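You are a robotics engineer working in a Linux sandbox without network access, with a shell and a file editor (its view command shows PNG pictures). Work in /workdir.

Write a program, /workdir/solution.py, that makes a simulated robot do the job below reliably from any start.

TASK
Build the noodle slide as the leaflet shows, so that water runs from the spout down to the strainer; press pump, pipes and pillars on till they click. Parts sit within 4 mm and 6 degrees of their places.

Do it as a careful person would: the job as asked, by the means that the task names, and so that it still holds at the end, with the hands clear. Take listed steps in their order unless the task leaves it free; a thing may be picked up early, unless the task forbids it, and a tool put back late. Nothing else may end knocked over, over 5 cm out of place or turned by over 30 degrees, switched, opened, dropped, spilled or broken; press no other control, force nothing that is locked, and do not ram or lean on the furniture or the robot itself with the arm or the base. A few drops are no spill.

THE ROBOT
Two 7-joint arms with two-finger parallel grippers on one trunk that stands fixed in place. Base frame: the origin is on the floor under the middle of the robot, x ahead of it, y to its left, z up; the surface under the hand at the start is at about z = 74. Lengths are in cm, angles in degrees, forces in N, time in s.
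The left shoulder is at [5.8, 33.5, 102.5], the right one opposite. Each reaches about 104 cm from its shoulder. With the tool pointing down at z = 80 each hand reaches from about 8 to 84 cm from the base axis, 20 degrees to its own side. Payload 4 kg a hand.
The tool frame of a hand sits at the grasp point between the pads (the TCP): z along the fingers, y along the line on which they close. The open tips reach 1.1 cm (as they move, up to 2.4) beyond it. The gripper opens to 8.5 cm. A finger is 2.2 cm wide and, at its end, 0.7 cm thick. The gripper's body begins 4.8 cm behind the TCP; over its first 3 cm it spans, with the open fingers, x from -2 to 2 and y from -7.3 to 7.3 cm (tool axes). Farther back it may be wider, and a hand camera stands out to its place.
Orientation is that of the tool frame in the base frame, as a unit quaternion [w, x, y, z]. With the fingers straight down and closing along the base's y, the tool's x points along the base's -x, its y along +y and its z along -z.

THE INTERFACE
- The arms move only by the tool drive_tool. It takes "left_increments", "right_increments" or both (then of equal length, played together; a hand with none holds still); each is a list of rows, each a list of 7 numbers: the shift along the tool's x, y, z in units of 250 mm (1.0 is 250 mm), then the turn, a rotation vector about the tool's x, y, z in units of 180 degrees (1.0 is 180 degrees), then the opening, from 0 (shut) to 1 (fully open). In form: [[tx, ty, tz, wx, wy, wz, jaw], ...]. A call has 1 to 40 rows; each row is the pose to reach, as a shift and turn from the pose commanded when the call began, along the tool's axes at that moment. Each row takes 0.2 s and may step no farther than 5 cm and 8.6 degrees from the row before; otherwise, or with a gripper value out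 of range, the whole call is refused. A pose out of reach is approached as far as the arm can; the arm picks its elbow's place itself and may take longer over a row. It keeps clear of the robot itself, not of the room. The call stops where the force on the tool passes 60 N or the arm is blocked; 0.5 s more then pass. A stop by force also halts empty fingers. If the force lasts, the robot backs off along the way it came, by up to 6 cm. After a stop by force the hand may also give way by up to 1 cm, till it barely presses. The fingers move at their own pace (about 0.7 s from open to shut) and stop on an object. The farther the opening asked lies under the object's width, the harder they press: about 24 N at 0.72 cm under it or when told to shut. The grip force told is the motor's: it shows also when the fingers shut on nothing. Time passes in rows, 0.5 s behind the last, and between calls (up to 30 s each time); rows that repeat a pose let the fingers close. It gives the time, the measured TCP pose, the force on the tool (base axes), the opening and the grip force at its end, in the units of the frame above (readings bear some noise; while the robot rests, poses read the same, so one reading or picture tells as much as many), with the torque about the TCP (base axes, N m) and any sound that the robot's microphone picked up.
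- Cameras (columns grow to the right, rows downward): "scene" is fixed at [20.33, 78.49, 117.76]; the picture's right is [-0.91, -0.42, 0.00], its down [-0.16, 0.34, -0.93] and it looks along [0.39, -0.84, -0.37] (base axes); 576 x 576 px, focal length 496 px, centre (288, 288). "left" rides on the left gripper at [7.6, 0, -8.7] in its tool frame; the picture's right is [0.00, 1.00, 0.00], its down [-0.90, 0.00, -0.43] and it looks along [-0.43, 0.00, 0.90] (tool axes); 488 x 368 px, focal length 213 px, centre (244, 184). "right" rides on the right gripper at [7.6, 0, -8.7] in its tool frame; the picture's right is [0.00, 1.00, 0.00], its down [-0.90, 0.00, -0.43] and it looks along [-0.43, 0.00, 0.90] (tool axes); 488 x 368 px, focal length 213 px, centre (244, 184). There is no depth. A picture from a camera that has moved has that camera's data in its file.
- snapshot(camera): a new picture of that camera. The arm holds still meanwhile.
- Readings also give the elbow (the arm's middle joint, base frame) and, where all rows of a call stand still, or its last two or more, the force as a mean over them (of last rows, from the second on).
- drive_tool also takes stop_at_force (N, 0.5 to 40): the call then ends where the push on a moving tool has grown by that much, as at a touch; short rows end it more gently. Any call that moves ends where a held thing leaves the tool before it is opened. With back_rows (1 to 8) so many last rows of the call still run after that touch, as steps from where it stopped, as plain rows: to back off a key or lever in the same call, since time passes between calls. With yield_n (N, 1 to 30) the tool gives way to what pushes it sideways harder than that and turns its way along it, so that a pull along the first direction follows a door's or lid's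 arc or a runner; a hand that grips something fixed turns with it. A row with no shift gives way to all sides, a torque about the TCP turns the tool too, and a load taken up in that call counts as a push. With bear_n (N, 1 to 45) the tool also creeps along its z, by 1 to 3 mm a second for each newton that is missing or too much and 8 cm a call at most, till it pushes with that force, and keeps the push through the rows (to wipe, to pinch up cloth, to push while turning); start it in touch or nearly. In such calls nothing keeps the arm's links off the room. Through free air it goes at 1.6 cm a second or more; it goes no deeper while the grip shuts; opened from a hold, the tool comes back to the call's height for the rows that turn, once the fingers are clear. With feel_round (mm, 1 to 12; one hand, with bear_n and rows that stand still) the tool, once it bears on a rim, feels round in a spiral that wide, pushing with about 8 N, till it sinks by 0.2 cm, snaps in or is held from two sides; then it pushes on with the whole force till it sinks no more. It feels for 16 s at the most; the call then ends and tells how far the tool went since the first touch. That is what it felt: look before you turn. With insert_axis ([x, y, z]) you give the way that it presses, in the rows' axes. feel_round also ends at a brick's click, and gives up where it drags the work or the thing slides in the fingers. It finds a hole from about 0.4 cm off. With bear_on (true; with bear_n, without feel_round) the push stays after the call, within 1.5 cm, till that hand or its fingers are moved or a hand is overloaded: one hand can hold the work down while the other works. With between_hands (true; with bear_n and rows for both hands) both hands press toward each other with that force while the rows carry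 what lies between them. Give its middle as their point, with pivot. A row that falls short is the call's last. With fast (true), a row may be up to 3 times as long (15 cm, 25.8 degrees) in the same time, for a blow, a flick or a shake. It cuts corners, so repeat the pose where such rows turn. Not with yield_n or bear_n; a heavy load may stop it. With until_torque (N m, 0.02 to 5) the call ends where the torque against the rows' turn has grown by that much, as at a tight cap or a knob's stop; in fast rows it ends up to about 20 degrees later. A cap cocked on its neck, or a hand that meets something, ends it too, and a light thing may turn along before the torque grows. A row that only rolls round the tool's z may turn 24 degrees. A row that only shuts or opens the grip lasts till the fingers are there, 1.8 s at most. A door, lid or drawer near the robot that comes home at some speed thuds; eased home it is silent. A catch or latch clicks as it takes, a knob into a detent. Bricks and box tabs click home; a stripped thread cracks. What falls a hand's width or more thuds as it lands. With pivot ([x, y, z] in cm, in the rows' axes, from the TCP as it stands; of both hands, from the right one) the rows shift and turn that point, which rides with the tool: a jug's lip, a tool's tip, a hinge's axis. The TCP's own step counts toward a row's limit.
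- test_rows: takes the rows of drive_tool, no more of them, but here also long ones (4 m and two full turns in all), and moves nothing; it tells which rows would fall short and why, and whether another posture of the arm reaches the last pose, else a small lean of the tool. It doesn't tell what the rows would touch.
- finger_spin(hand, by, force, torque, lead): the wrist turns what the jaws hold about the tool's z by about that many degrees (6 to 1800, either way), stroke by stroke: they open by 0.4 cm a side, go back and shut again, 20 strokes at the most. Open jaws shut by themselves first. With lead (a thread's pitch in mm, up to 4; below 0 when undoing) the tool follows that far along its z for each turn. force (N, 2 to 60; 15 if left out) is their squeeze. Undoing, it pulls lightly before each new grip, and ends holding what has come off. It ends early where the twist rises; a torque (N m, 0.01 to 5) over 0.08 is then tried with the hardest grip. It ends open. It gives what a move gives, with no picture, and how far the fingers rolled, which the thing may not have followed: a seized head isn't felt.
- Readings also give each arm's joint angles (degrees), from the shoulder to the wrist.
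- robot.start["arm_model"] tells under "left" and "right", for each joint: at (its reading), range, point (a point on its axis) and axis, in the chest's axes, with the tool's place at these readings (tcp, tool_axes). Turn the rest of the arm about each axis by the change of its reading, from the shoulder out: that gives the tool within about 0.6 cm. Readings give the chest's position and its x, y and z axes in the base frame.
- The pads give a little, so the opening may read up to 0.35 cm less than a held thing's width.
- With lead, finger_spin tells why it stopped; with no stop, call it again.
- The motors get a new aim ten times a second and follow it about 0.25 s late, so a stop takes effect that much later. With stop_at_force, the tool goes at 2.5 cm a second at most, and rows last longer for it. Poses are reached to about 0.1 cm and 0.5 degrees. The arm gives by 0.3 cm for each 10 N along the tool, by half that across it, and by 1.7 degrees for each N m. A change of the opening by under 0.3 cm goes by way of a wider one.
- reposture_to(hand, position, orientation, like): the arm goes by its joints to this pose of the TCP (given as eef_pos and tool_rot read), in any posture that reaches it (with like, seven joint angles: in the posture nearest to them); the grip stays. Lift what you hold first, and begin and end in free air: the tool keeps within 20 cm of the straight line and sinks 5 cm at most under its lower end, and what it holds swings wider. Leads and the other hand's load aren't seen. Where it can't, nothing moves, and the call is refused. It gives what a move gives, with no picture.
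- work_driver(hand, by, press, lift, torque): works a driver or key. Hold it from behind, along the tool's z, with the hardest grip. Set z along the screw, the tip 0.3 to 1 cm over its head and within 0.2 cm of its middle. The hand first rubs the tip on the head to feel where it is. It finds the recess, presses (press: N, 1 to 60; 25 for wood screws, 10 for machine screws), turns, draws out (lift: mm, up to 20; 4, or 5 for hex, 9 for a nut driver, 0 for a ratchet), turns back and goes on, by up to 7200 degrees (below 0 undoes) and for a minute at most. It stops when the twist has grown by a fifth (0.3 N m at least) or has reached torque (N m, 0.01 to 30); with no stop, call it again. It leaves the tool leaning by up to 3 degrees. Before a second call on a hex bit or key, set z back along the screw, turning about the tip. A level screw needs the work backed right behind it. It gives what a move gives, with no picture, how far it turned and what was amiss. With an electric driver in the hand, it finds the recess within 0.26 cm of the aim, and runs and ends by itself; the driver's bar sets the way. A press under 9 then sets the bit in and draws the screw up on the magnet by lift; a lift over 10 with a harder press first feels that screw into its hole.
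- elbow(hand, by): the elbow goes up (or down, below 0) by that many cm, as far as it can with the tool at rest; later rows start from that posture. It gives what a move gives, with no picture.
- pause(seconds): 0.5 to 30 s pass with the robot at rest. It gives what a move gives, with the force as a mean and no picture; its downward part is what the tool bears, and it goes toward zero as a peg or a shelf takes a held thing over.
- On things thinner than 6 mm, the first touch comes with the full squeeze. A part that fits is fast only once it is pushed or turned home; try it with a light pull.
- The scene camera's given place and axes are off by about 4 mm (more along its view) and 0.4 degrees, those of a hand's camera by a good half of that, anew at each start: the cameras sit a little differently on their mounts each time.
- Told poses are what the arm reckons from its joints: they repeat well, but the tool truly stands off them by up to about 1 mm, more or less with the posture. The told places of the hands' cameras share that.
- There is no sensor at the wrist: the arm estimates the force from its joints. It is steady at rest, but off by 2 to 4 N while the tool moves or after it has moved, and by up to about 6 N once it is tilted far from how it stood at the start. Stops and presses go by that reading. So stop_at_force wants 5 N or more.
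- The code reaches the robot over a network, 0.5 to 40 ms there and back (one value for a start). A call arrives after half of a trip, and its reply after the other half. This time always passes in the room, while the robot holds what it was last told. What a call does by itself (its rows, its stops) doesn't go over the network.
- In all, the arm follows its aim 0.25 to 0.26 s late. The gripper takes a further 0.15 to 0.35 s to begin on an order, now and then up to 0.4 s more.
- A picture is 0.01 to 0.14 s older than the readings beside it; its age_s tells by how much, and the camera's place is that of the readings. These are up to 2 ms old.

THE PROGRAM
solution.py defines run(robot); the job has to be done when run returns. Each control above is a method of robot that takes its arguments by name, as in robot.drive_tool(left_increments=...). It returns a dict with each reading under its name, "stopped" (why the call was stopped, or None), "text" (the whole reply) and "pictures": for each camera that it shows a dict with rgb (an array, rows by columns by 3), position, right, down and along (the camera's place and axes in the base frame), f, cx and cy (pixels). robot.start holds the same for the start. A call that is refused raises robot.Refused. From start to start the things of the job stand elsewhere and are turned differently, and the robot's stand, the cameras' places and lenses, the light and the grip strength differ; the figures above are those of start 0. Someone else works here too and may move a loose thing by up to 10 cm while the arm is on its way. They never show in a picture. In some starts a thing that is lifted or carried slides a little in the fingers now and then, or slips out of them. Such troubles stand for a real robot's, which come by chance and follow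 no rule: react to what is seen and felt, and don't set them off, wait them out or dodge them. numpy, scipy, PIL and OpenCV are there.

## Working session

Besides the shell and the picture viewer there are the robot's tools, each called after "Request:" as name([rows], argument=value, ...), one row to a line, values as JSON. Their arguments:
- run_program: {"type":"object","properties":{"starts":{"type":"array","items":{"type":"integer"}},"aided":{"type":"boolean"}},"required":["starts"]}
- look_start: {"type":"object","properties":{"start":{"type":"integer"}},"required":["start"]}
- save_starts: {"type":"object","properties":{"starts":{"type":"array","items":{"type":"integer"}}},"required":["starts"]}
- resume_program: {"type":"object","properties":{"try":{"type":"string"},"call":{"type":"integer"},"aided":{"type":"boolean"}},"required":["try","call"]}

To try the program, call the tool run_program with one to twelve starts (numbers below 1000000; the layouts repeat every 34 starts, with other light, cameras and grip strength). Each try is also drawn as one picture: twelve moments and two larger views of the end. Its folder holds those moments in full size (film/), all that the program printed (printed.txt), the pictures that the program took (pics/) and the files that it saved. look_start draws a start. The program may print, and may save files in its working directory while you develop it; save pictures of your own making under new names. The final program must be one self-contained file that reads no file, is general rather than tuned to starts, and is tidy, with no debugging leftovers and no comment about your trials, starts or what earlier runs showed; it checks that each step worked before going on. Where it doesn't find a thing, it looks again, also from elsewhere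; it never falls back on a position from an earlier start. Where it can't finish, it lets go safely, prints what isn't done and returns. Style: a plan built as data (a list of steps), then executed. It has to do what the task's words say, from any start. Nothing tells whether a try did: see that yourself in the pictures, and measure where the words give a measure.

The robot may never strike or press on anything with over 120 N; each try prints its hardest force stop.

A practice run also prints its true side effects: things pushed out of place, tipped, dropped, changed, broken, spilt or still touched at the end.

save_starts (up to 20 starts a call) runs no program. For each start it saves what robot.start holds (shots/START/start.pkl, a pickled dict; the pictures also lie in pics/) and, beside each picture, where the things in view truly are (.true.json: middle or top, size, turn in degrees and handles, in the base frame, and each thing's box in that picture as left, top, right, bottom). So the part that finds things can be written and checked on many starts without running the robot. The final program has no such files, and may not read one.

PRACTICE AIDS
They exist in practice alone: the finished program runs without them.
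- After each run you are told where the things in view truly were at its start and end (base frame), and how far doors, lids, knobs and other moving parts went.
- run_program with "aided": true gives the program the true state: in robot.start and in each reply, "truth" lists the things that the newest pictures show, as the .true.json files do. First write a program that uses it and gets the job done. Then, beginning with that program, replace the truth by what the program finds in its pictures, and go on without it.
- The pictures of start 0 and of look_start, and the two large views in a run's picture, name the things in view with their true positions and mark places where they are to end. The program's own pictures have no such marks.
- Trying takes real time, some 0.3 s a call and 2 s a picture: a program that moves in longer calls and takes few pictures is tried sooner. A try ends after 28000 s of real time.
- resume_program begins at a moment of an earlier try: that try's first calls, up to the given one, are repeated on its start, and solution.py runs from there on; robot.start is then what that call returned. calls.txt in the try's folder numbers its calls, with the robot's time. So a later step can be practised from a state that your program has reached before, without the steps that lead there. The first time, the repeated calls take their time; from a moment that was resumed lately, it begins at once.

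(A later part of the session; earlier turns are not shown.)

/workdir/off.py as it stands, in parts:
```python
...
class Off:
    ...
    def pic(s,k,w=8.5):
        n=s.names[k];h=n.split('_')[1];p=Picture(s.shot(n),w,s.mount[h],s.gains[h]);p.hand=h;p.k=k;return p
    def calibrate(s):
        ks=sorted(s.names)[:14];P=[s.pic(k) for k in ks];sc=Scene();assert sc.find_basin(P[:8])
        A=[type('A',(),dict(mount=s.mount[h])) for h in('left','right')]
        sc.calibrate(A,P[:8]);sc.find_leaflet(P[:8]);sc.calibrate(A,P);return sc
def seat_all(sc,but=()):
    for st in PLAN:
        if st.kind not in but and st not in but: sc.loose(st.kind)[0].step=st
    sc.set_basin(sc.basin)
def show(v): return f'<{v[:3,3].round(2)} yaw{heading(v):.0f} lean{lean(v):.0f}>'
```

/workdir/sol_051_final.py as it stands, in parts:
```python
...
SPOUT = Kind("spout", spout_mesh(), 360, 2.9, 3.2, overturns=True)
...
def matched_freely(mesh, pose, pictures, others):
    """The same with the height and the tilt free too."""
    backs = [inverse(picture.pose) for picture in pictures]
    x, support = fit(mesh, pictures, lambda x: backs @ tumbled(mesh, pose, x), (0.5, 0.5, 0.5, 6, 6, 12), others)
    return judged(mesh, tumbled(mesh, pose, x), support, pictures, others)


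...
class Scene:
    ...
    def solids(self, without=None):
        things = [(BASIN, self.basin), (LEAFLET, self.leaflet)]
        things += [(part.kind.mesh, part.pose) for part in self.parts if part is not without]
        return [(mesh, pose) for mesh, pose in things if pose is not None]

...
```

View /workdir/end_64_95.png

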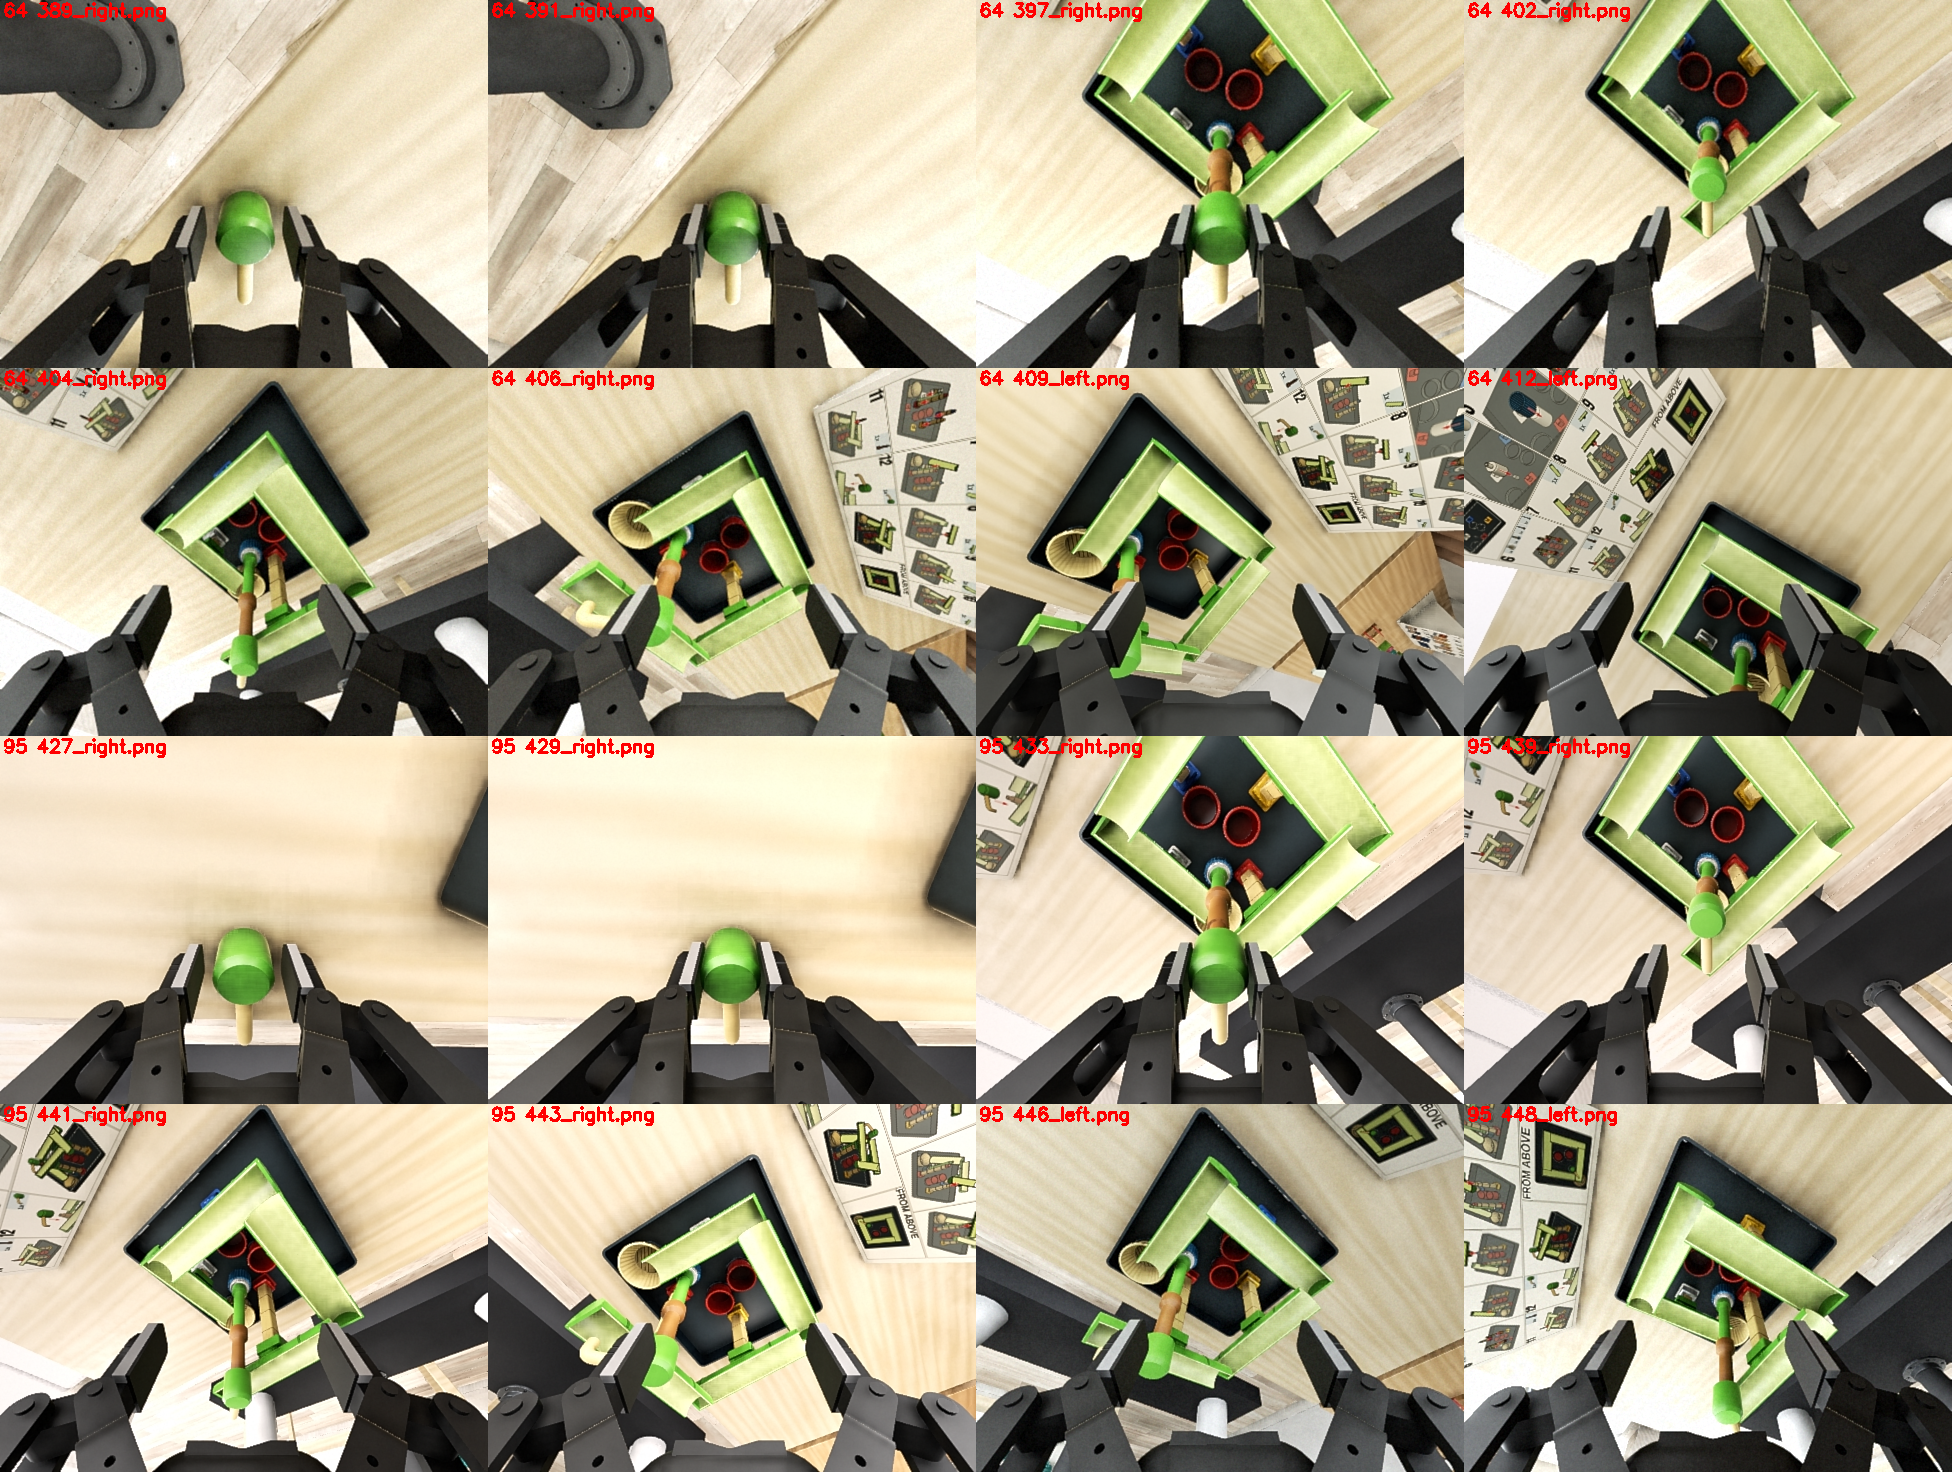

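```bash
cd /workdir && cat off.py | head -60; ls runs | sed 's/.*start//' | sort -n | uniq | tr '\n' ' '; echo; ls shots | sort -n | tr '\n' ' '; echo; grep -n "def refit" -A22 solution.py; grep -n "^def judged" -A14 solution.py; grep -n "^def fit(" -A8 solution.py
```

```text
# offline access to the pictures of a run without rec.pkl
from dv import *
import os
class Off:
    def __init__(s,run):
        s.dir=f'/workdir/runs/{run}/pics/';s.mount={h:np.zeros(6) for h in('left','right')}
        s.names={int(f.split('_')[0]):f[:-4] for f in sorted(os.listdir(s.dir)) if f.endswith('.png') and not f.startswith('000')}
        s.gains={h:Picture(s.shot('000_'+h),8.5,s.mount[h]).gains for h in s.mount}
    def shot(s,name):
        d=json.load(open(s.dir+name+'.json'));d['rgb']=cv2.imread(s.dir+name+'.png')[...,::-1].copy();return d
    def pic(s,k,w=8.5):
        n=s.names[k];h=n.split('_')[1];p=Picture(s.shot(n),w,s.mount[h],s.gains[h]);p.hand=h;p.k=k;return p
    def calibrate(s):
        ks=sorted(s.names)[:14];P=[s.pic(k) for k in ks];sc=Scene();assert sc.find_basin(P[:8])
        A=[type('A',(),dict(mount=s.mount[h])) for h in('left','right')]
        sc.calibrate(A,P[:8]);sc.find_leaflet(P[:8]);sc.calibrate(A,P);return sc
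def seat_all(sc,but=()):
    for st in PLAN:
        if st.kind not in but and st not in but: sc.loose(st.kind)[0].step=st
    sc.set_basin(sc.basin)
def show(v): return f'<{v[:3,3].round(2)} yaw{heading(v):.0f} lean{lean(v):.0f}>'
0 1 2 3 4 5 6 7 8 9 10 11 12 13 14 15 16 17 18 19 20 21 22 23 24 25 26 27 28 29 30 31 32 33 34 35 36 37 38 39 40 41 42 43 44 45 46 47 48 49 50 51 52 53 54 55 56 57 58 59 60 61 62 63 64 65 66 67 68 69 70 71 72 73 74 75 76 77 78 79 80 81 82 83 84 85 86 87 88 89 90 91 92 93 94 95 96 97 98 99 100 101 102 103 104 105 106 107 108 109 110 111 112 113 114 115 116 117 118 119 120 136 137 138 139 140 141 142 143 144 145 146 147 148 149 150 151 152 153 154 155 170 171 172 173 174 175 
0 1 2 3 4 5 6 7 8 9 10 11 12 13 14 15 16 17 18 19 68 69 70 71 72 73 74 75 76 77 78 79 80 81 82 83 84 85 86 87 102 103 104 105 106 107 108 109 110 111 112 113 114 115 116 117 118 119 120 121 136 137 138 139 140 141 142 143 144 145 146 147 148 149 150 151 152 153 154 155 170 171 172 173 174 175 176 177 178 179 180 181 182 183 184 185 186 187 188 189 204 205 206 207 208 209 210 211 212 213 214 215 216 217 218 219 220 221 222 223 
1200:    def refit(self, part, picture, yaw, spread, jumps):
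1201-        """The part's match after sliding it along and across the direction yaw and turning it."""
1202-        mesh, others, back = part.kind.mesh, self.solids(part), inverse(picture.pose)
1203-        pose, axes = aimed(part.kind, part.pose, [picture]), turn(z=yaw)[:3, :3]
1204-        x, support = fit_with_jumps(mesh, [picture], lambda x: [back @ slid(pose, axes @ x)], spread, jumps, others)
1205-        return judged(mesh, slid(pose, axes @ x), support, [picture], others)
1206-
1207-    def relocate(self, part, picture):
1208-        """Refits a loose part in the picture; where it isn't at its place, searches round about."""
1209-        found = self.refit(part, picture, heading(part.pose), (0.4, 0.4, 6), (0.5, 0.3, 0))
1210-        if found.quality < 2 * SURE and is_upright(part.pose) and part.pose[2, 3] < TABLE + 1:
1211-            other = self.search(part, [picture], self.places_round(part, 1100))
1212-            differs = distance(other.pose, found.pose) > 1 or found.quality < SURE
1213-            if differs and other.quality > 1.5 * max(found.quality, SURE):
1214-                found = other
1215-        part.pose = part.kind.alike(found.pose, part.pose) if found.confirms(0.7) else None
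1216-
1217-    def is_gone(self, part, pictures):
1218-        share, views = cover(part.kind.mesh, part.pose, pictures, self.solids(part))
1219-        return views > 0.5 and share < 0.25
1220-
1221-    def follow_parts(self, target, picture):
1222-        """Refits the target and any other loose part in view that has been moved."""
896:def judged(mesh, pose, support, pictures, others):
897-    """The match of a pose whose edges have this support, its colours counted in."""
898-    share, views = cover(mesh, pose, pictures, others)
899-    return Match(support * share * views / (views + 0.3), support, pose)
900-
901-
902-def matched(mesh, pose, pictures, others):
903-    """The pose fitted to the pictures by sliding it, and how well it then agrees with them."""
904-    backs = [inverse(picture.pose) for picture in pictures]
905-    x, support = fit(mesh, pictures, lambda x: backs @ slid(pose, x), (0.6, 0.6, 10), others)
906-    return judged(mesh, slid(pose, x), support, pictures, others)
907-
908-
909-def matched_freely(mesh, pose, pictures, others):
910-    """The same with the height and the tilt free too."""
563:def fit(mesh, pictures, views_of, spread, others=(), reaches=(4, 2.5, 1.5)):
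564-    """Finds the numbers x for which the mesh, seen from views_of(x), lies on the pictures' edges.
565-
566-    spread tells how far from zero each number is expected. Returns x and the share of the
567-    mesh's edges that the pictures confirm.
568-    """
569-    spread = np.asarray(spread, float)
570-    x, support = np.zeros(len(spread)), 0.0
571-    blockers = [in_view(picture, others) for picture in pictures]
```

```bash
cd /workdir && cat > t120.py <<'E'
from off import *
o=Off('051_start64');sc=o.calibrate();seat_all(sc)
part=[p for p in sc.parts if p.kind is SPOUT][0]
P=[o.pic(402,4.6),o.pic(404),o.pic(406)]
m=matched_freely(SPOUT.mesh,part.pose,P,sc.solids(part))
print('place',show(part.pose),'seen',show(m.pose),'support %.2f'%m.support)
E
timeout 100 python t120.py
```

```text
Traceback (most recent call last):
  File "/workdir/t120.py", line 6, in <module>
    print('place',show(part.pose),'seen',show(m.pose),'support %.2f'%m.support)
                                                                     ^^^^^^^^^
AttributeError: 'Match' object has no attribute 'support'
```

Request:
run_program(starts=[238,240,242,244,246,248,250,252,254,256,258,260], aided=false)

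```text
start 238: the program ran to its end; ended at 611 s after 367 calls; force stops 0; side effects: none; picture: runs/052_start238/film.png
truly, at the start (base frame, cm): green chute middle [43.9, 25.0, 76.4], turned -95.0 degrees; green chute middle [51.9, 25.4, 76.4], turned 83.0 degrees; green chute middle [64.8, 28.3, 76.4], turned -90.0 degrees; green chute middle [77.9, 29.8, 76.4], turned 175.0 degrees; blue filter sleeve middle [45.6, -48.0, 75.4], turned 57.0 degrees; water spout middle [32.8, 11.6, 75.6], turned 100.0 degrees; noodle strainer middle [47.4, -27.0, 76.0], turned 156.0 degrees; red relish pot middle [76.4, -41.1, 76.0], turned 156.0 degrees; red relish pot middle [41.2, -40.0, 76.0], turned -26.0 degrees; red pillar middle [71.2, 16.9, 82.4], turned -177.0 degrees; yellow pillar middle [66.8, -32.4, 80.4], turned 148.0 degrees; blue pillar middle [74.8, -19.2, 78.4], turned 27.0 degrees; white pillar middle [73.0, -29.0, 76.4], turned 11.0 degrees; little white pump middle [37.9, -16.7, 76.4], turned 70.0 degrees; long green pipe middle [51.9, -35.3, 79.9], turned -97.0 degrees; short brown pipe middle [76.2, -6.8, 78.3], turned -81.0 degrees
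truly, at the end (base frame, cm): green chute middle [58.2, 5.5, 80.4], turned 180.0 degrees; green chute middle [48.0, -1.3, 92.4], turned -90.0 degrees; green chute middle [54.8, -11.5, 88.4], turned 0.0 degrees; green chute middle [65.0, -4.7, 84.4], turned 90.0 degrees; blue filter sleeve middle [52.0, 1.5, 76.0], turned 109.0 degrees; water spout middle [50.4, 3.2, 97.2], turned 133.0 degrees; noodle strainer middle [47.3, 6.5, 76.6], turned 107.0 degrees; red relish pot middle [54.3, -5.6, 76.6], turned -140.0 degrees; red relish pot middle [59.9, -3.4, 76.6], turned 15.0 degrees; red pillar middle [48.0, -1.4, 83.0], turned -180.0 degrees; yellow pillar middle [54.9, -11.5, 81.0], turned 180.0 degrees; blue pillar middle [65.0, -4.6, 79.0], turned 0.0 degrees; white pillar middle [58.1, 5.5, 77.0], turned 0.0 degrees; little white pump middle [52.0, 1.5, 77.0], turned 77.0 degrees; long green pipe middle [52.0, 1.5, 83.9], turned -71.0 degrees; short brown pipe middle [52.0, 1.5, 92.7], turned 77.0 degrees

start 240: the program ran to its end; ended at 610 s after 367 calls; force stops 0; side effects: none; picture: runs/052_start240/film.png
truly, at the start (base frame, cm): green chute middle [37.2, 39.9, 76.4], turned 118.0 degrees; green chute middle [48.6, 30.4, 76.4], turned 90.0 degrees; green chute middle [55.7, 40.8, 76.4], turned 87.0 degrees; green chute middle [64.0, 28.6, 76.4], turned 91.0 degrees; blue filter sleeve middle [38.3, -46.6, 75.4], turned -27.0 degrees; water spout middle [30.0, 13.8, 75.6], turned -137.0 degrees; noodle strainer middle [56.3, -40.3, 76.0], turned -175.0 degrees; red relish pot middle [40.4, -25.5, 76.0], turned 28.0 degrees; red relish pot middle [37.4, -35.0, 76.0], turned -84.0 degrees; red pillar middle [73.3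, -17.9, 82.4], turned -4.0 degrees; yellow pillar middle [54.5, -24.1, 80.4], turned -17.0 degrees; blue pillar middle [67.2, -33.7, 78.4], turned -129.0 degrees; white pillar middle [81.1, -24.0, 76.4], turned -61.0 degrees; little white pump middle [33.1, -21.7, 76.4], turned -26.0 degrees; long green pipe middle [50.4, -30.1, 79.9], turned -101.0 degrees; short brown pipe middle [62.7, -19.3, 78.3], turned 86.0 degrees
truly, at the end (base frame, cm): green chute middle [60.0, 0.3, 84.4], turned 90.0 degrees; green chute middle [43.0, 3.7, 92.4], turned -90.0 degrees; green chute middle [49.7, -6.5, 88.4], turned 0.0 degrees; green chute middle [53.1, 10.5, 80.4], turned 180.0 degrees; blue filter sleeve middle [47.0, 6.6, 76.0], turned 45.0 degrees; water spout middle [45.3, 8.2, 97.2], turned 135.0 degrees; noodle strainer middle [42.4, 11.6, 76.6], turned 154.0 degrees; red relish pot middle [49.3, -0.6, 76.6], turned 50.0 degrees; red relish pot middle [54.9, 1.6, 76.6], turned -54.0 degrees; red pillar middle [42.9, 3.6, 83.0], turned -1.0 degrees; yellow pillar middle [49.8, -6.5, 81.0], turned 0.0 degrees; blue pillar middle [59.9, 0.4, 79.0], turned -90.0 degrees; white pillar middle [53.1, 10.5, 77.0], turned 179.0 degrees; little white pump middle [47.0, 6.5, 77.0], turned 22.0 degrees; long green pipe middle [47.0, 6.5, 83.9], turned -56.0 degrees; short brown pipe middle [47.0, 6.5, 92.7], turned 66.0 degrees

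start 242: the program ran to its end; ended at 1834 s after 887 calls; force stops 0; side effects: none; picture: runs/052_start242/film.png
truly, at the start (base frame, cm): green chute middle [51.7, 22.8, 76.4], turned -85.0 degrees; green chute middle [58.6, 25.4, 76.4], turned 90.0 degrees; green chute middle [65.9, 27.9, 76.4], turned 89.0 degrees; green chute middle [81.6, 20.9, 76.4], turned -10.0 degrees; blue filter sleeve middle [43.1, -40.7, 75.4], turned -161.0 degrees; water spout middle [44.6, 18.1, 75.6], turned 103.0 degrees; noodle strainer middle [50.9, -25.3, 76.0], turned -67.0 degrees; red relish pot middle [83.3, -37.5, 76.0], turned 7.0 degrees; red relish pot middle [52.1, -51.6, 76.0], turned 138.0 degrees; red pillar middle [65.6, -31.1, 82.4], turned -70.0 degrees; yellow pillar middle [66.8, -24.3, 80.4], turned -160.0 degrees; blue pillar middle [67.6, -47.7, 78.4], turned -33.0 degrees; white pillar middle [53.1, -38.2, 76.4], turned 162.0 degrees; little white pump middle [73.1, -31.4, 76.4], turned -160.0 degrees; long green pipe middle [69.0, -39.8, 79.9], turned -85.0 degrees; short brown pipe middle [63.6, -39.5, 78.3], turned 118.0 degrees
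truly, at the end (base frame, cm): green chute middle [69.8, -4.7, 84.4], turned 89.0 degrees; green chute middle [59.7, -11.5, 88.4], turned 0.0 degrees; green chute middle [52.9, -1.3, 92.4], turned -90.0 degrees; green chute middle [63.0, 5.5, 80.4], turned 180.0 degrees; blue filter sleeve middle [56.9, 1.5, 76.0], turned -118.0 degrees; water spout middle [55.2, 3.1, 97.2], turned 135.0 degrees; noodle strainer middle [52.2, 6.6, 76.6], turned -115.0 degrees; red relish pot middle [64.8, -3.3, 76.6], turned 25.0 degrees; red relish pot middle [59.2, -5.6, 76.6], turned -147.0 degrees; red pillar middle [52.9, -1.4, 83.0], turned -89.0 degrees; yellow pillar middle [59.7, -11.5, 81.0], turned -90.0 degrees; blue pillar middle [69.9, -4.6, 79.0], turned 0.0 degrees; white pillar middle [63.0, 5.5, 77.0], turned 180.0 degrees; little white pump middle [56.9, 1.5, 77.0], turned -118.0 degrees; long green pipe middle [56.9, 1.5, 83.9], turned -46.0 degrees; short brown pipe middle [56.9, 1.5, 92.7], turned 132.0 degrees
set the spout on the brown pipe, over the top chute: the spout slipped out of the fingers
set a chute on the white pillar: no grip on the spout was within reach
set the spout on the brown pipe, over the top chute: no grip on the spout was within reach
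set the spout on the brown pipe, over the top chute: the right hand fell short of its aim
set the spout on the brown pipe, over the top chute: the spout isn't where it was
set the spout on the brown pipe, over the top chute: the spout isn't where it was
set the spout on the brown pipe, over the top chute: no grip on the spout was within reach
set the spout on the brown pipe, over the top chute: the spout isn't where it was

start 244: the program ran to its end; ended at 635 s after 370 calls; force stops 0; side effects: none; picture: runs/052_start244/film.png
truly, at the start (base frame, cm): green chute middle [40.7, 21.4, 76.4], turned -81.0 degrees; green chute middle [49.6, 19.8, 76.4], turned 90.0 degrees; green chute middle [56.5, 17.9, 76.4], turned -94.0 degrees; green chute middle [70.0, 30.2, 76.4], turned -91.0 degrees; blue filter sleeve middle [36.4, -39.2, 75.4], turned -21.0 degrees; water spout middle [32.8, 20.3, 75.6], turned 82.0 degrees; noodle strainer middle [63.4, -33.7, 76.0], turned -8.0 degrees; red relish pot middle [60.0, -50.7, 76.0], turned -174.0 degrees; red relish pot middle [33.5, -52.0, 76.0], turned -99.0 degrees; red pillar middle [51.1, -59.3, 82.4], turned 88.0 degrees; yellow pillar middle [43.6, -38.2, 80.4], turned -43.0 degrees; blue pillar middle [39.8, -54.0, 78.4], turned -99.0 degrees; white pillar middle [41.8, -26.8, 76.4], turned -137.0 degrees; little white pump middle [32.9, -6.3, 76.4], turned 127.0 degrees; long green pipe middle [57.6, -44.0, 79.9], turned -56.0 degrees; short brown pipe middle [71.3, -11.6, 78.3], turned -114.0 degrees
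truly, at the end (base frame, cm): green chute middle [53.2, 0.5, 80.4], turned -180.0 degrees; green chute middle [49.8, -16.5, 88.4], turned 0.0 degrees; green chute middle [43.0, -6.3, 92.4], turned -90.0 degrees; green chute middle [60.0, -9.7, 84.4], turned 90.0 degrees; blue filter sleeve middle [47.0, -3.5, 76.0], turned 59.0 degrees; water spout middle [45.3, -1.8, 97.2], turned 135.0 degrees; noodle strainer middle [42.4, 1.5, 76.6], turned -53.0 degrees; red relish pot middle [49.4, -10.6, 76.6], turned -87.0 degrees; red relish pot middle [55.0, -8.4, 76.6], turned -34.0 degrees; red pillar middle [43.0, -6.4, 83.0], turned 90.0 degrees; yellow pillar middle [49.9, -16.5, 81.0], turned 0.0 degrees; white pillar middle [53.1, 0.5, 77.0], turned -90.0 degrees; little white pump middle [47.0, -3.5, 77.0], turned 139.0 degrees; long green pipe middle [47.0, -3.5, 83.9], turned -11.0 degrees; short brown pipe middle [47.0, -3.5, 92.7], turned -146.0 degrees

start 246: the program ran to its end; ended at 617 s after 368 calls; force stops 0; side effects: none; picture: runs/052_start246/film.png
truly, at the start (base frame, cm): green chute middle [46.8, 23.6, 76.4], turned -94.0 degrees; green chute middle [54.2, 19.8, 76.4], turned 94.0 degrees; green chute middle [61.1, 21.8, 76.4], turned -93.0 degrees; green chute middle [79.5, 27.6, 76.4], turned 65.0 degrees; blue filter sleeve middle [67.0, -51.7, 75.4], turned -42.0 degrees; water spout middle [38.5, 28.9, 75.6], turned 124.0 degrees; noodle strainer middle [47.0, -32.9, 76.0], turned 31.0 degrees; red relish pot middle [52.6, -45.8, 76.0], turned -128.0 degrees; red relish pot middle [44.0, -46.4, 76.0], turned 85.0 degrees; red pillar middle [37.7, -31.0, 82.4], turned 125.0 degrees; yellow pillar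 middle [78.3, -47.2, 80.4], turned -136.0 degrees; blue pillar middle [75.2, -11.8, 78.4], turned 160.0 degrees; white pillar middle [36.1, -40.4, 76.4], turned -59.0 degrees; little white pump middle [75.3, -32.7, 76.4], turned 123.0 degrees; long green pipe middle [61.9, -41.5, 79.9], turned -97.0 degrees; short brown pipe middle [64.1, -32.9, 78.3], turned 161.0 degrees
truly, at the end (base frame, cm): green chute middle [65.0, -9.7, 84.4], turned 90.0 degrees; green chute middle [48.0, -6.3, 92.4], turned -90.0 degrees; green chute middle [54.8, -16.4, 88.4], turned 0.0 degrees; green chute middle [58.2, 0.6, 80.4], turned 180.0 degrees; blue filter sleeve middle [52.0, -3.4, 76.0], turned -2.0 degrees; water spout middle [50.4, -1.8, 97.2], turned 135.0 degrees; noodle strainer middle [47.4, 1.6, 76.6], turned -10.0 degrees; red relish pot middle [54.3, -10.5, 76.6], turned -61.0 degrees; red relish pot middle [59.9, -8.3, 76.6], turned 128.0 degrees; red pillar middle [48.0, -6.3, 83.0], turned 90.0 degrees; yellow pillar middle [54.9, -16.5, 81.0], turned -90.0 degrees; blue pillar middle [65.0, -9.6, 79.0], turned 179.0 degrees; white pillar middle [58.1, 0.5, 77.0], turned 0.0 degrees; little white pump middle [52.0, -3.5, 77.0], turned 122.0 degrees; long green pipe middle [52.0, -3.5, 83.9], turned -54.0 degrees; short brown pipe middle [52.0, -3.5, 92.7], turned 166.0 degrees

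start 248: the program ran to its end; ended at 602 s after 365 calls; force stops 0; side effects: none; picture: runs/052_start248/film.png
truly, at the start (base frame, cm): green chute middle [39.1, 34.7, 76.4], turned 113.0 degrees; green chute middle [49.8, 26.0, 76.4], turned 90.0 degrees; green chute middle [57.2, 28.2, 76.4], turned -84.0 degrees; green chute middle [71.8, 34.3, 76.4], turned -30.0 degrees; blue filter sleeve middle [37.3, -46.7, 75.4], turned -114.0 degrees; water spout middle [30.9, 1.0, 75.6], turned 157.0 degrees; noodle strainer middle [48.7, -24.1, 76.0], turned 166.0 degrees; red relish pot middle [58.2, -49.9, 76.0], turned -157.0 degrees; red relish pot middle [37.1, -38.4, 76.0], turned -49.0 degrees; red pillar middle [62.4, -30.1, 82.4], turned -60.0 degrees; yellow pillar middle [52.3, -32.6, 80.4], turned 18.0 degrees; blue pillar middle [33.1, -26.9, 78.4], turned -53.0 degrees; white pillar middle [70.7, -34.6, 76.4], turned -7.0 degrees; little white pump middle [31.9, -7.3, 76.4], turned -101.0 degrees; long green pipe middle [63.1, -39.1, 79.9], turned -122.0 degrees; short brown pipe middle [75.9, -39.1, 78.3], turned 15.0 degrees
truly, at the end (base frame, cm): green chute middle [43.0, -1.3, 92.4], turned -90.0 degrees; green chute middle [49.8, -11.5, 88.4], turned 0.0 degrees; green chute middle [53.1, 5.5, 80.4], turned -180.0 degrees; green chute middle [60.0, -4.7, 84.4], turned 90.0 degrees; blue filter sleeve middle [47.0, 1.6, 76.0], turned -43.0 degrees; water spout middle [45.3, 3.2, 97.2], turned 136.0 degrees; noodle strainer middle [42.3, 6.5, 76.6], turned 75.0 degrees; red relish pot middle [49.3, -5.6, 76.6], turned -78.0 degrees; red relish pot middle [55.0, -3.4, 76.6], turned -5.0 degrees; red pillar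 middle [43.0, -1.4, 83.0], turned -91.0 degrees; yellow pillar middle [49.9, -11.5, 81.0], turned 89.0 degrees; blue pillar middle [60.0, -4.6, 79.0], turned 0.0 degrees; white pillar middle [53.1, 5.5, 77.0], turned 0.0 degrees; little white pump middle [47.0, 1.5, 77.0], turned -70.0 degrees; long green pipe middle [47.0, 1.5, 83.9], turned -51.0 degrees; short brown pipe middle [47.0, 1.5, 92.7], turned 20.0 degrees

start 250: the program ran to its end; ended at 702 s after 410 calls; force stops 0; side effects: none; picture: runs/052_start250/film.png
truly, at the start (base frame, cm): green chute middle [34.1, 30.8, 76.4], turned 100.0 degrees; green chute middle [46.3, 18.6, 76.4], turned 90.0 degrees; green chute middle [58.0, 24.4, 76.4], turned -57.0 degrees; green chute middle [75.3, 23.0, 76.4], turned 137.0 degrees; blue filter sleeve middle [38.1, -55.0, 75.4], turned -65.0 degrees; water spout middle [36.5, 15.3, 75.6], turned -126.0 degrees; noodle strainer middle [52.5, -32.6, 76.0], turned -121.0 degrees; red relish pot middle [70.3, -47.1, 76.0], turned 108.0 degrees; red relish pot middle [32.5, -17.7, 76.0], turned 173.0 degrees; red pillar middle [40.4, -46.2, 82.4], turned 115.0 degrees; yellow pillar middle [63.1, -33.4, 80.4], turned -163.0 degrees; blue pillar middle [80.8, -40.5, 78.4], turned 154.0 degrees; white pillar middle [67.3, -39.7, 76.4], turned -173.0 degrees; little white pump middle [33.7, -31.5, 76.4], turned -93.0 degrees; long green pipe middle [55.4, -47.0, 79.9], turned -53.0 degrees; short brown pipe middle [68.3, -27.6, 78.3], turned 16.0 degrees
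truly, at the end (base frame, cm): green chute middle [42.9, -6.4, 92.4], turned -90.0 degrees; green chute middle [53.1, 0.4, 80.4], turned -180.0 degrees; green chute middle [49.7, -16.6, 88.4], turned 0.0 degrees; green chute middle [59.9, -9.7, 84.4], turned 90.0 degrees; blue filter sleeve middle [46.9, -3.6, 76.0], turned 2.0 degrees; water spout middle [45.3, -1.9, 97.2], turned 135.0 degrees; noodle strainer middle [42.3, 1.4, 76.6], turned 155.0 degrees; red relish pot middle [54.8, -8.5, 76.6], turned 143.0 degrees; red relish pot middle [49.3, -10.6, 76.6], turned 152.0 degrees; red pillar middle [42.9, -6.5, 83.0], turned 180.0 degrees; yellow pillar middle [49.8, -16.6, 81.0], turned 180.0 degrees; blue pillar middle [59.9, -9.6, 79.0], turned 0.0 degrees; white pillar middle [53.0, 0.4, 77.0], turned -180.0 degrees; little white pump middle [46.9, -3.6, 77.0], turned -113.0 degrees; long green pipe middle [46.9, -3.6, 83.9], turned -13.0 degrees; short brown pipe middle [46.9, -3.6, 92.7], turned 5.0 degrees
set a chute on the yellow pillar: the chute isn't where it was

start 252: the program ran to its end; ended at 650 s after 369 calls; force stops 0; side effects: none; picture: runs/052_start252/film.png
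truly, at the start (base frame, cm): green chute middle [44.5, 24.6, 76.4], turned -69.0 degrees; green chute middle [53.6, 20.4, 76.4], turned 90.0 degrees; green chute middle [60.3, 23.9, 76.4], turned 90.0 degrees; green chute middle [73.8, 28.7, 76.4], turned -142.0 degrees; blue filter sleeve middle [36.8, -12.1, 75.4], turned -115.0 degrees; water spout middle [69.9, 13.8, 75.6], turned 30.0 degrees; noodle strainer middle [52.1, -28.9, 76.0], turned -88.0 degrees; red relish pot middle [48.4, -40.7, 76.0], turned 155.0 degrees; red relish pot middle [61.3, -27.9, 76.0], turned 137.0 degrees; red pillar middle [74.3, -23.9, 82.4], turned -32.0 degrees; yellow pillar middle [43.2, -32.1, 80.4], turned 155.0 degrees; blue pillar middle [68.8, -32.2, 78.4], turned 100.0 degrees; white pillar middle [74.1, -52.5, 76.4], turned -175.0 degrees; little white pump middle [37.3, -39.9, 76.4], turned 107.0 degrees; long green pipe middle [57.5, -38.7, 79.9], turned -79.0 degrees; short brown pipe middle [63.1, -46.1, 78.3], turned -155.0 degrees
truly, at the end (base frame, cm): green chute middle [64.9, -9.6, 84.4], turned 90.0 degrees; green chute middle [54.7, -16.4, 88.4], turned 0.0 degrees; green chute middle [47.9, -6.3, 92.4], turned -90.0 degrees; green chute middle [58.1, 0.5, 80.4], turned -180.0 degrees; blue filter sleeve middle [52.0, -3.5, 76.0], turned -94.0 degrees; water spout middle [50.3, -1.8, 97.2], turned 135.0 degrees; noodle strainer middle [47.3, 1.6, 76.6], turned 175.0 degrees; red relish pot middle [54.3, -10.5, 76.6], turned -131.0 degrees; red relish pot middle [59.8, -8.3, 76.6], turned -141.0 degrees; red pillar middle [47.9, -6.3, 83.0], turned 0.0 degrees; yellow pillar middle [54.8, -16.4, 81.0], turned 179.0 degrees; blue pillar middle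 [64.9, -9.6, 79.0], turned 90.0 degrees; white pillar middle [58.0, 0.6, 77.0], turned -180.0 degrees; little white pump middle [51.9, -3.4, 77.0], turned 84.0 degrees; long green pipe middle [51.9, -3.4, 83.9], turned -37.0 degrees; short brown pipe middle [51.9, -3.4, 92.7], turned -140.0 degrees

start 254: the program ran to its end; ended at 676 s after 398 calls; force stops 0; side effects: none; picture: runs/052_start254/film.png
truly, at the start (base frame, cm): green chute middle [50.8, 25.3, 76.4], turned -80.0 degrees; green chute middle [58.6, 24.8, 76.4], turned 90.0 degrees; green chute middle [66.1, 28.2, 76.4], turned -90.0 degrees; green chute middle [79.5, 35.7, 76.4], turned 23.0 degrees; blue filter sleeve middle [85.2, -39.8, 75.4], turned -36.0 degrees; water spout middle [42.0, 21.6, 75.6], turned 100.0 degrees; noodle strainer middle [50.2, -27.8, 76.0], turned -70.0 degrees; red relish pot middle [64.9, -31.2, 76.0], turned -4.0 degrees; red relish pot middle [43.3, -39.8, 76.0], turned -125.0 degrees; red pillar middle [42.7, -47.2, 82.4], turned -72.0 degrees; yellow pillar middle [78.0, -23.3, 80.4], turned -84.0 degrees; blue pillar middle [50.6, -39.3, 78.4], turned -66.0 degrees; white pillar middle [43.0, 7.8, 76.4], turned 14.0 degrees; little white pump middle [42.0, -14.1, 76.4], turned -9.0 degrees; long green pipe middle [67.7, -42.3, 79.9], turned -79.0 degrees; short brown pipe middle [58.3, -40.4, 78.3], turned 167.0 degrees
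truly, at the end (base frame, cm): green chute middle [63.1, 5.5, 80.4], turned 180.0 degrees; green chute middle [69.9, -4.8, 84.4], turned 89.0 degrees; green chute middle [52.9, -1.4, 92.4], turned -90.0 degrees; green chute middle [59.7, -11.5, 88.4], turned 0.0 degrees; blue filter sleeve middle [56.9, 1.5, 76.0], turned -10.0 degrees; water spout middle [55.2, 3.1, 97.2], turned 135.0 degrees; noodle strainer middle [52.3, 6.5, 76.6], turned -117.0 degrees; red relish pot middle [59.2, -5.6, 76.6], turned 53.0 degrees; red relish pot middle [64.8, -3.4, 76.6], turned -137.0 degrees; red pillar middle [52.9, -1.4, 83.0], turned -90.0 degrees; yellow pillar middle [59.8, -11.5, 81.0], turned -91.0 degrees; blue pillar middle [69.9, -4.7, 79.0], turned -90.0 degrees; white pillar middle [63.0, 5.4, 77.0], turned 0.0 degrees; little white pump middle [56.9, 1.5, 77.0], turned 20.0 degrees; long green pipe middle [56.9, 1.5, 83.9], turned -45.0 degrees; short brown pipe middle [56.9, 1.5, 92.7], turned 167.0 degrees
set the spout on the brown pipe, over the top chute: the spout doesn't sit right

start 256: the program ran to its end; ended at 698 s after 407 calls; force stops 0; side effects: none; picture: runs/052_start256/film.png
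truly, at the start (base frame, cm): green chute middle [48.0, 13.7, 76.4], turned -86.0 degrees; green chute middle [57.7, 14.2, 76.4], turned 96.0 degrees; green chute middle [40.5, 17.4, 76.4], turned -88.0 degrees; green chute middle [75.2, 15.9, 76.4], turned 18.0 degrees; blue filter sleeve middle [43.9, -45.2, 75.4], turned -92.0 degrees; water spout middle [42.7, -8.1, 75.6], turned 103.0 degrees; noodle strainer middle [55.9, -42.2, 76.0], turned 39.0 degrees; red relish pot middle [71.4, -59.1, 76.0], turned 21.0 degrees; red relish pot middle [46.9, -53.0, 76.0], turned -133.0 degrees; red pillar middle [59.7, -54.9, 82.4], turned 76.0 degrees; yellow pillar middle [89.6, -38.0, 80.4], turned -29.0 degrees; blue pillar middle [77.9, -44.6, 78.4], turned 99.0 degrees; white pillar middle [67.2, -41.5, 76.4], turned 52.0 degrees; little white pump middle [45.0, -33.8, 76.4], turned -112.0 degrees; long green pipe middle [69.7, -51.1, 79.9], turned -80.0 degrees; short brown pipe middle [53.5, -60.9, 78.3], turned -151.0 degrees
truly, at the end (base frame, cm): green chute middle [69.9, -14.7, 84.4], turned 90.0 degrees; green chute middle [63.1, -4.5, 80.4], turned 179.0 degrees; green chute middle [59.7, -21.5, 88.4], turned 0.0 degrees; green chute middle [52.8, -11.3, 92.4], turned -90.0 degrees; blue filter sleeve middle [56.9, -8.5, 76.0], turned -38.0 degrees; water spout middle [55.2, -6.8, 97.2], turned 134.0 degrees; noodle strainer middle [52.2, -3.4, 76.6], turned 7.0 degrees; red relish pot middle [64.8, -13.4, 76.6], turned 54.0 degrees; red relish pot middle [59.2, -15.5, 76.6], turned -118.0 degrees; red pillar middle [52.8, -11.4, 83.0], turned 90.0 degrees; yellow pillar middle [59.7, -21.5, 81.0], turned 90.0 degrees; blue pillar middle [69.8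, -14.6, 79.0], turned 90.0 degrees; white pillar middle [63.0, -4.5, 77.0], turned 90.0 degrees; little white pump middle [56.9, -8.5, 77.0], turned -135.0 degrees; long green pipe middle [56.9, -8.5, 83.9], turned -28.0 degrees; short brown pipe middle [56.9, -8.5, 92.7], turned -106.0 degrees
press the white pillar onto the white peg: the white pillar lies too crooked in the fingers

start 258: the program ran to its end; ended at 800 s after 441 calls; force stops 0; side effects: none; picture: runs/052_start258/film.png
truly, at the start (base frame, cm): green chute middle [45.4, 19.9, 76.4], turned -90.0 degrees; green chute middle [54.5, 18.5, 76.4], turned 89.0 degrees; green chute middle [61.7, 20.4, 76.4], turned -95.0 degrees; green chute middle [79.7, 23.9, 76.4], turned 131.0 degrees; blue filter sleeve middle [45.1, -35.7, 75.4], turned -38.0 degrees; water spout middle [38.7, 18.0, 75.6], turned 74.0 degrees; noodle strainer middle [71.4, -30.8, 76.0], turned -76.0 degrees; red relish pot middle [62.3, -52.9, 76.0], turned -61.0 degrees; red relish pot middle [50.0, -52.7, 76.0], turned 68.0 degrees; red pillar middle [53.7, -37.9, 82.4], turned 145.0 degrees; yellow pillar middle [70.0, -53.0, 80.4], turned 71.0 degrees; blue pillar middle [75.9, -39.8, 78.4], turned -179.0 degrees; white pillar middle [66.1, -42.9, 76.4], turned 86.0 degrees; little white pump middle [37.2, -33.7, 76.4], turned -117.0 degrees; long green pipe middle [60.1, -41.4, 79.9], turned -74.0 degrees; short brown pipe middle [75.5, -16.1, 78.3], turned -88.0 degrees
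truly, at the end (base frame, cm): green chute middle [48.0, -6.3, 92.4], turned -90.0 degrees; green chute middle [65.0, -9.6, 84.4], turned 90.0 degrees; green chute middle [58.2, 0.5, 80.4], turned 180.0 degrees; green chute middle [54.8, -16.4, 88.4], turned 0.0 degrees; blue filter sleeve middle [52.0, -3.5, 76.0], turned -55.0 degrees; water spout middle [50.4, -1.8, 97.2], turned 135.0 degrees; noodle strainer middle [47.4, 1.6, 76.6], turned -117.0 degrees; red relish pot middle [60.0, -8.3, 76.6], turned 9.0 degrees; red relish pot middle [54.4, -10.5, 76.6], turned 144.0 degrees; red pillar middle [48.0, -6.3, 83.0], turned -180.0 degrees; yellow pillar middle [54.9, -16.5, 81.0], turned 90.0 degrees; blue pillar middle [65.0, -9.6, 79.0], turned 179.0 degrees; white pillar middle [58.1, 0.5, 77.0], turned 90.0 degrees; little white pump middle [52.0, -3.5, 77.0], turned -122.0 degrees; long green pipe middle [52.0, -3.4, 83.9], turned -62.0 degrees; short brown pipe middle [52.0, -3.4, 92.7], turned -108.0 degrees
set a chute on the white pillar: the chute slipped out of the fingers

start 260: the program ran to its end; ended at 605 s after 364 calls; force stops 0; side effects: none; picture: runs/052_start260/film.png
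truly, at the start (base frame, cm): green chute middle [49.9, 17.8, 76.4], turned -88.0 degrees; green chute middle [59.5, 23.0, 76.4], turned 86.0 degrees; green chute middle [66.2, 20.6, 76.4], turned -90.0 degrees; green chute middle [77.6, 25.7, 76.4], turned 111.0 degrees; blue filter sleeve middle [42.8, -12.8, 75.4], turned 86.0 degrees; water spout middle [42.0, 16.1, 75.6], turned -51.0 degrees; noodle strainer middle [46.0, -48.6, 76.0], turned -77.0 degrees; red relish pot middle [52.4, -29.3, 76.0], turned 41.0 degrees; red relish pot middle [57.3, -39.0, 76.0], turned -66.0 degrees; red pillar middle [71.0, -38.1, 82.4], turned -114.0 degrees; yellow pillar middle [41.9, -25.7, 80.4], turned 70.0 degrees; blue pillar middle [84.8, -38.9, 78.4], turned 54.0 degrees; white pillar middle [67.5, -29.9, 76.4], turned -69.0 degrees; little white pump middle [49.0, -36.6, 76.4], turned -166.0 degrees; long green pipe middle [71.5, -45.7, 79.9], turned -78.0 degrees; short brown pipe middle [42.9, -19.9, 78.3], turned 120.0 degrees
truly, at the end (base frame, cm): green chute middle [63.2, 0.5, 80.4], turned 180.0 degrees; green chute middle [53.0, -6.3, 92.4], turned -90.0 degrees; green chute middle [59.8, -16.5, 88.4], turned 0.0 degrees; green chute middle [70.0, -9.7, 84.4], turned 90.0 degrees; blue filter sleeve middle [57.0, -3.5, 76.0], turned 84.0 degrees; water spout middle [55.3, -1.9, 97.2], turned 135.0 degrees; noodle strainer middle [52.4, 1.5, 76.6], turned -107.0 degrees; red relish pot middle [64.9, -8.4, 76.6], turned 72.0 degrees; red relish pot middle [59.4, -10.6, 76.6], turned -1.0 degrees; red pillar middle [53.0, -6.4, 83.0], turned -90.0 degrees; yellow pillar middle [59.9, -16.5, 81.0], turned 89.0 degrees; blue pillar middle [70.0,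 -9.6, 79.0], turned 90.0 degrees; white pillar middle [63.1, 0.5, 77.0], turned -180.0 degrees; little white pump middle [57.0, -3.5, 77.0], turned 162.0 degrees; long green pipe middle [57.0, -3.5, 83.9], turned -19.0 degrees; short brown pipe middle [57.0, -3.5, 92.7], turned 156.0 degrees
```

```bash
cd /workdir && md5sum solution.py sol_051_final.py && sed -i "s/,'support %.2f'%m.support//" t120.py && timeout 100 python t120.py; python - <<'E'
import glob,cv2,numpy as np,os
rows=[]
for s in (242,244,254):
    fs=sorted((f for f in glob.glob(f'runs/052_start{s}/pics/*.png') if 'scene' not in f),key=lambda f:int(os.path.basename(f).split('_')[0]))[-5:-1]
    ims=[]
    for f in fs:
        im=cv2.imread(f);cv2.putText(im,f'{s} '+os.path.basename(f),(3,16),0,.6,(0,0,255),2);ims.append(im)
    rows+= [np.hstack(ims)]
cv2.imwrite('end_242_244.png',np.vstack(rows))
E
```

```text
8826b5bbd589131ef614f2aa38e6162c  solution.py
8826b5bbd589131ef614f2aa38e6162c  sol_051_final.py
place <[57.01 -8.58 95.6 ] yaw135 lean0> seen <[57.   -8.67 95.53] yaw135 lean1>
```

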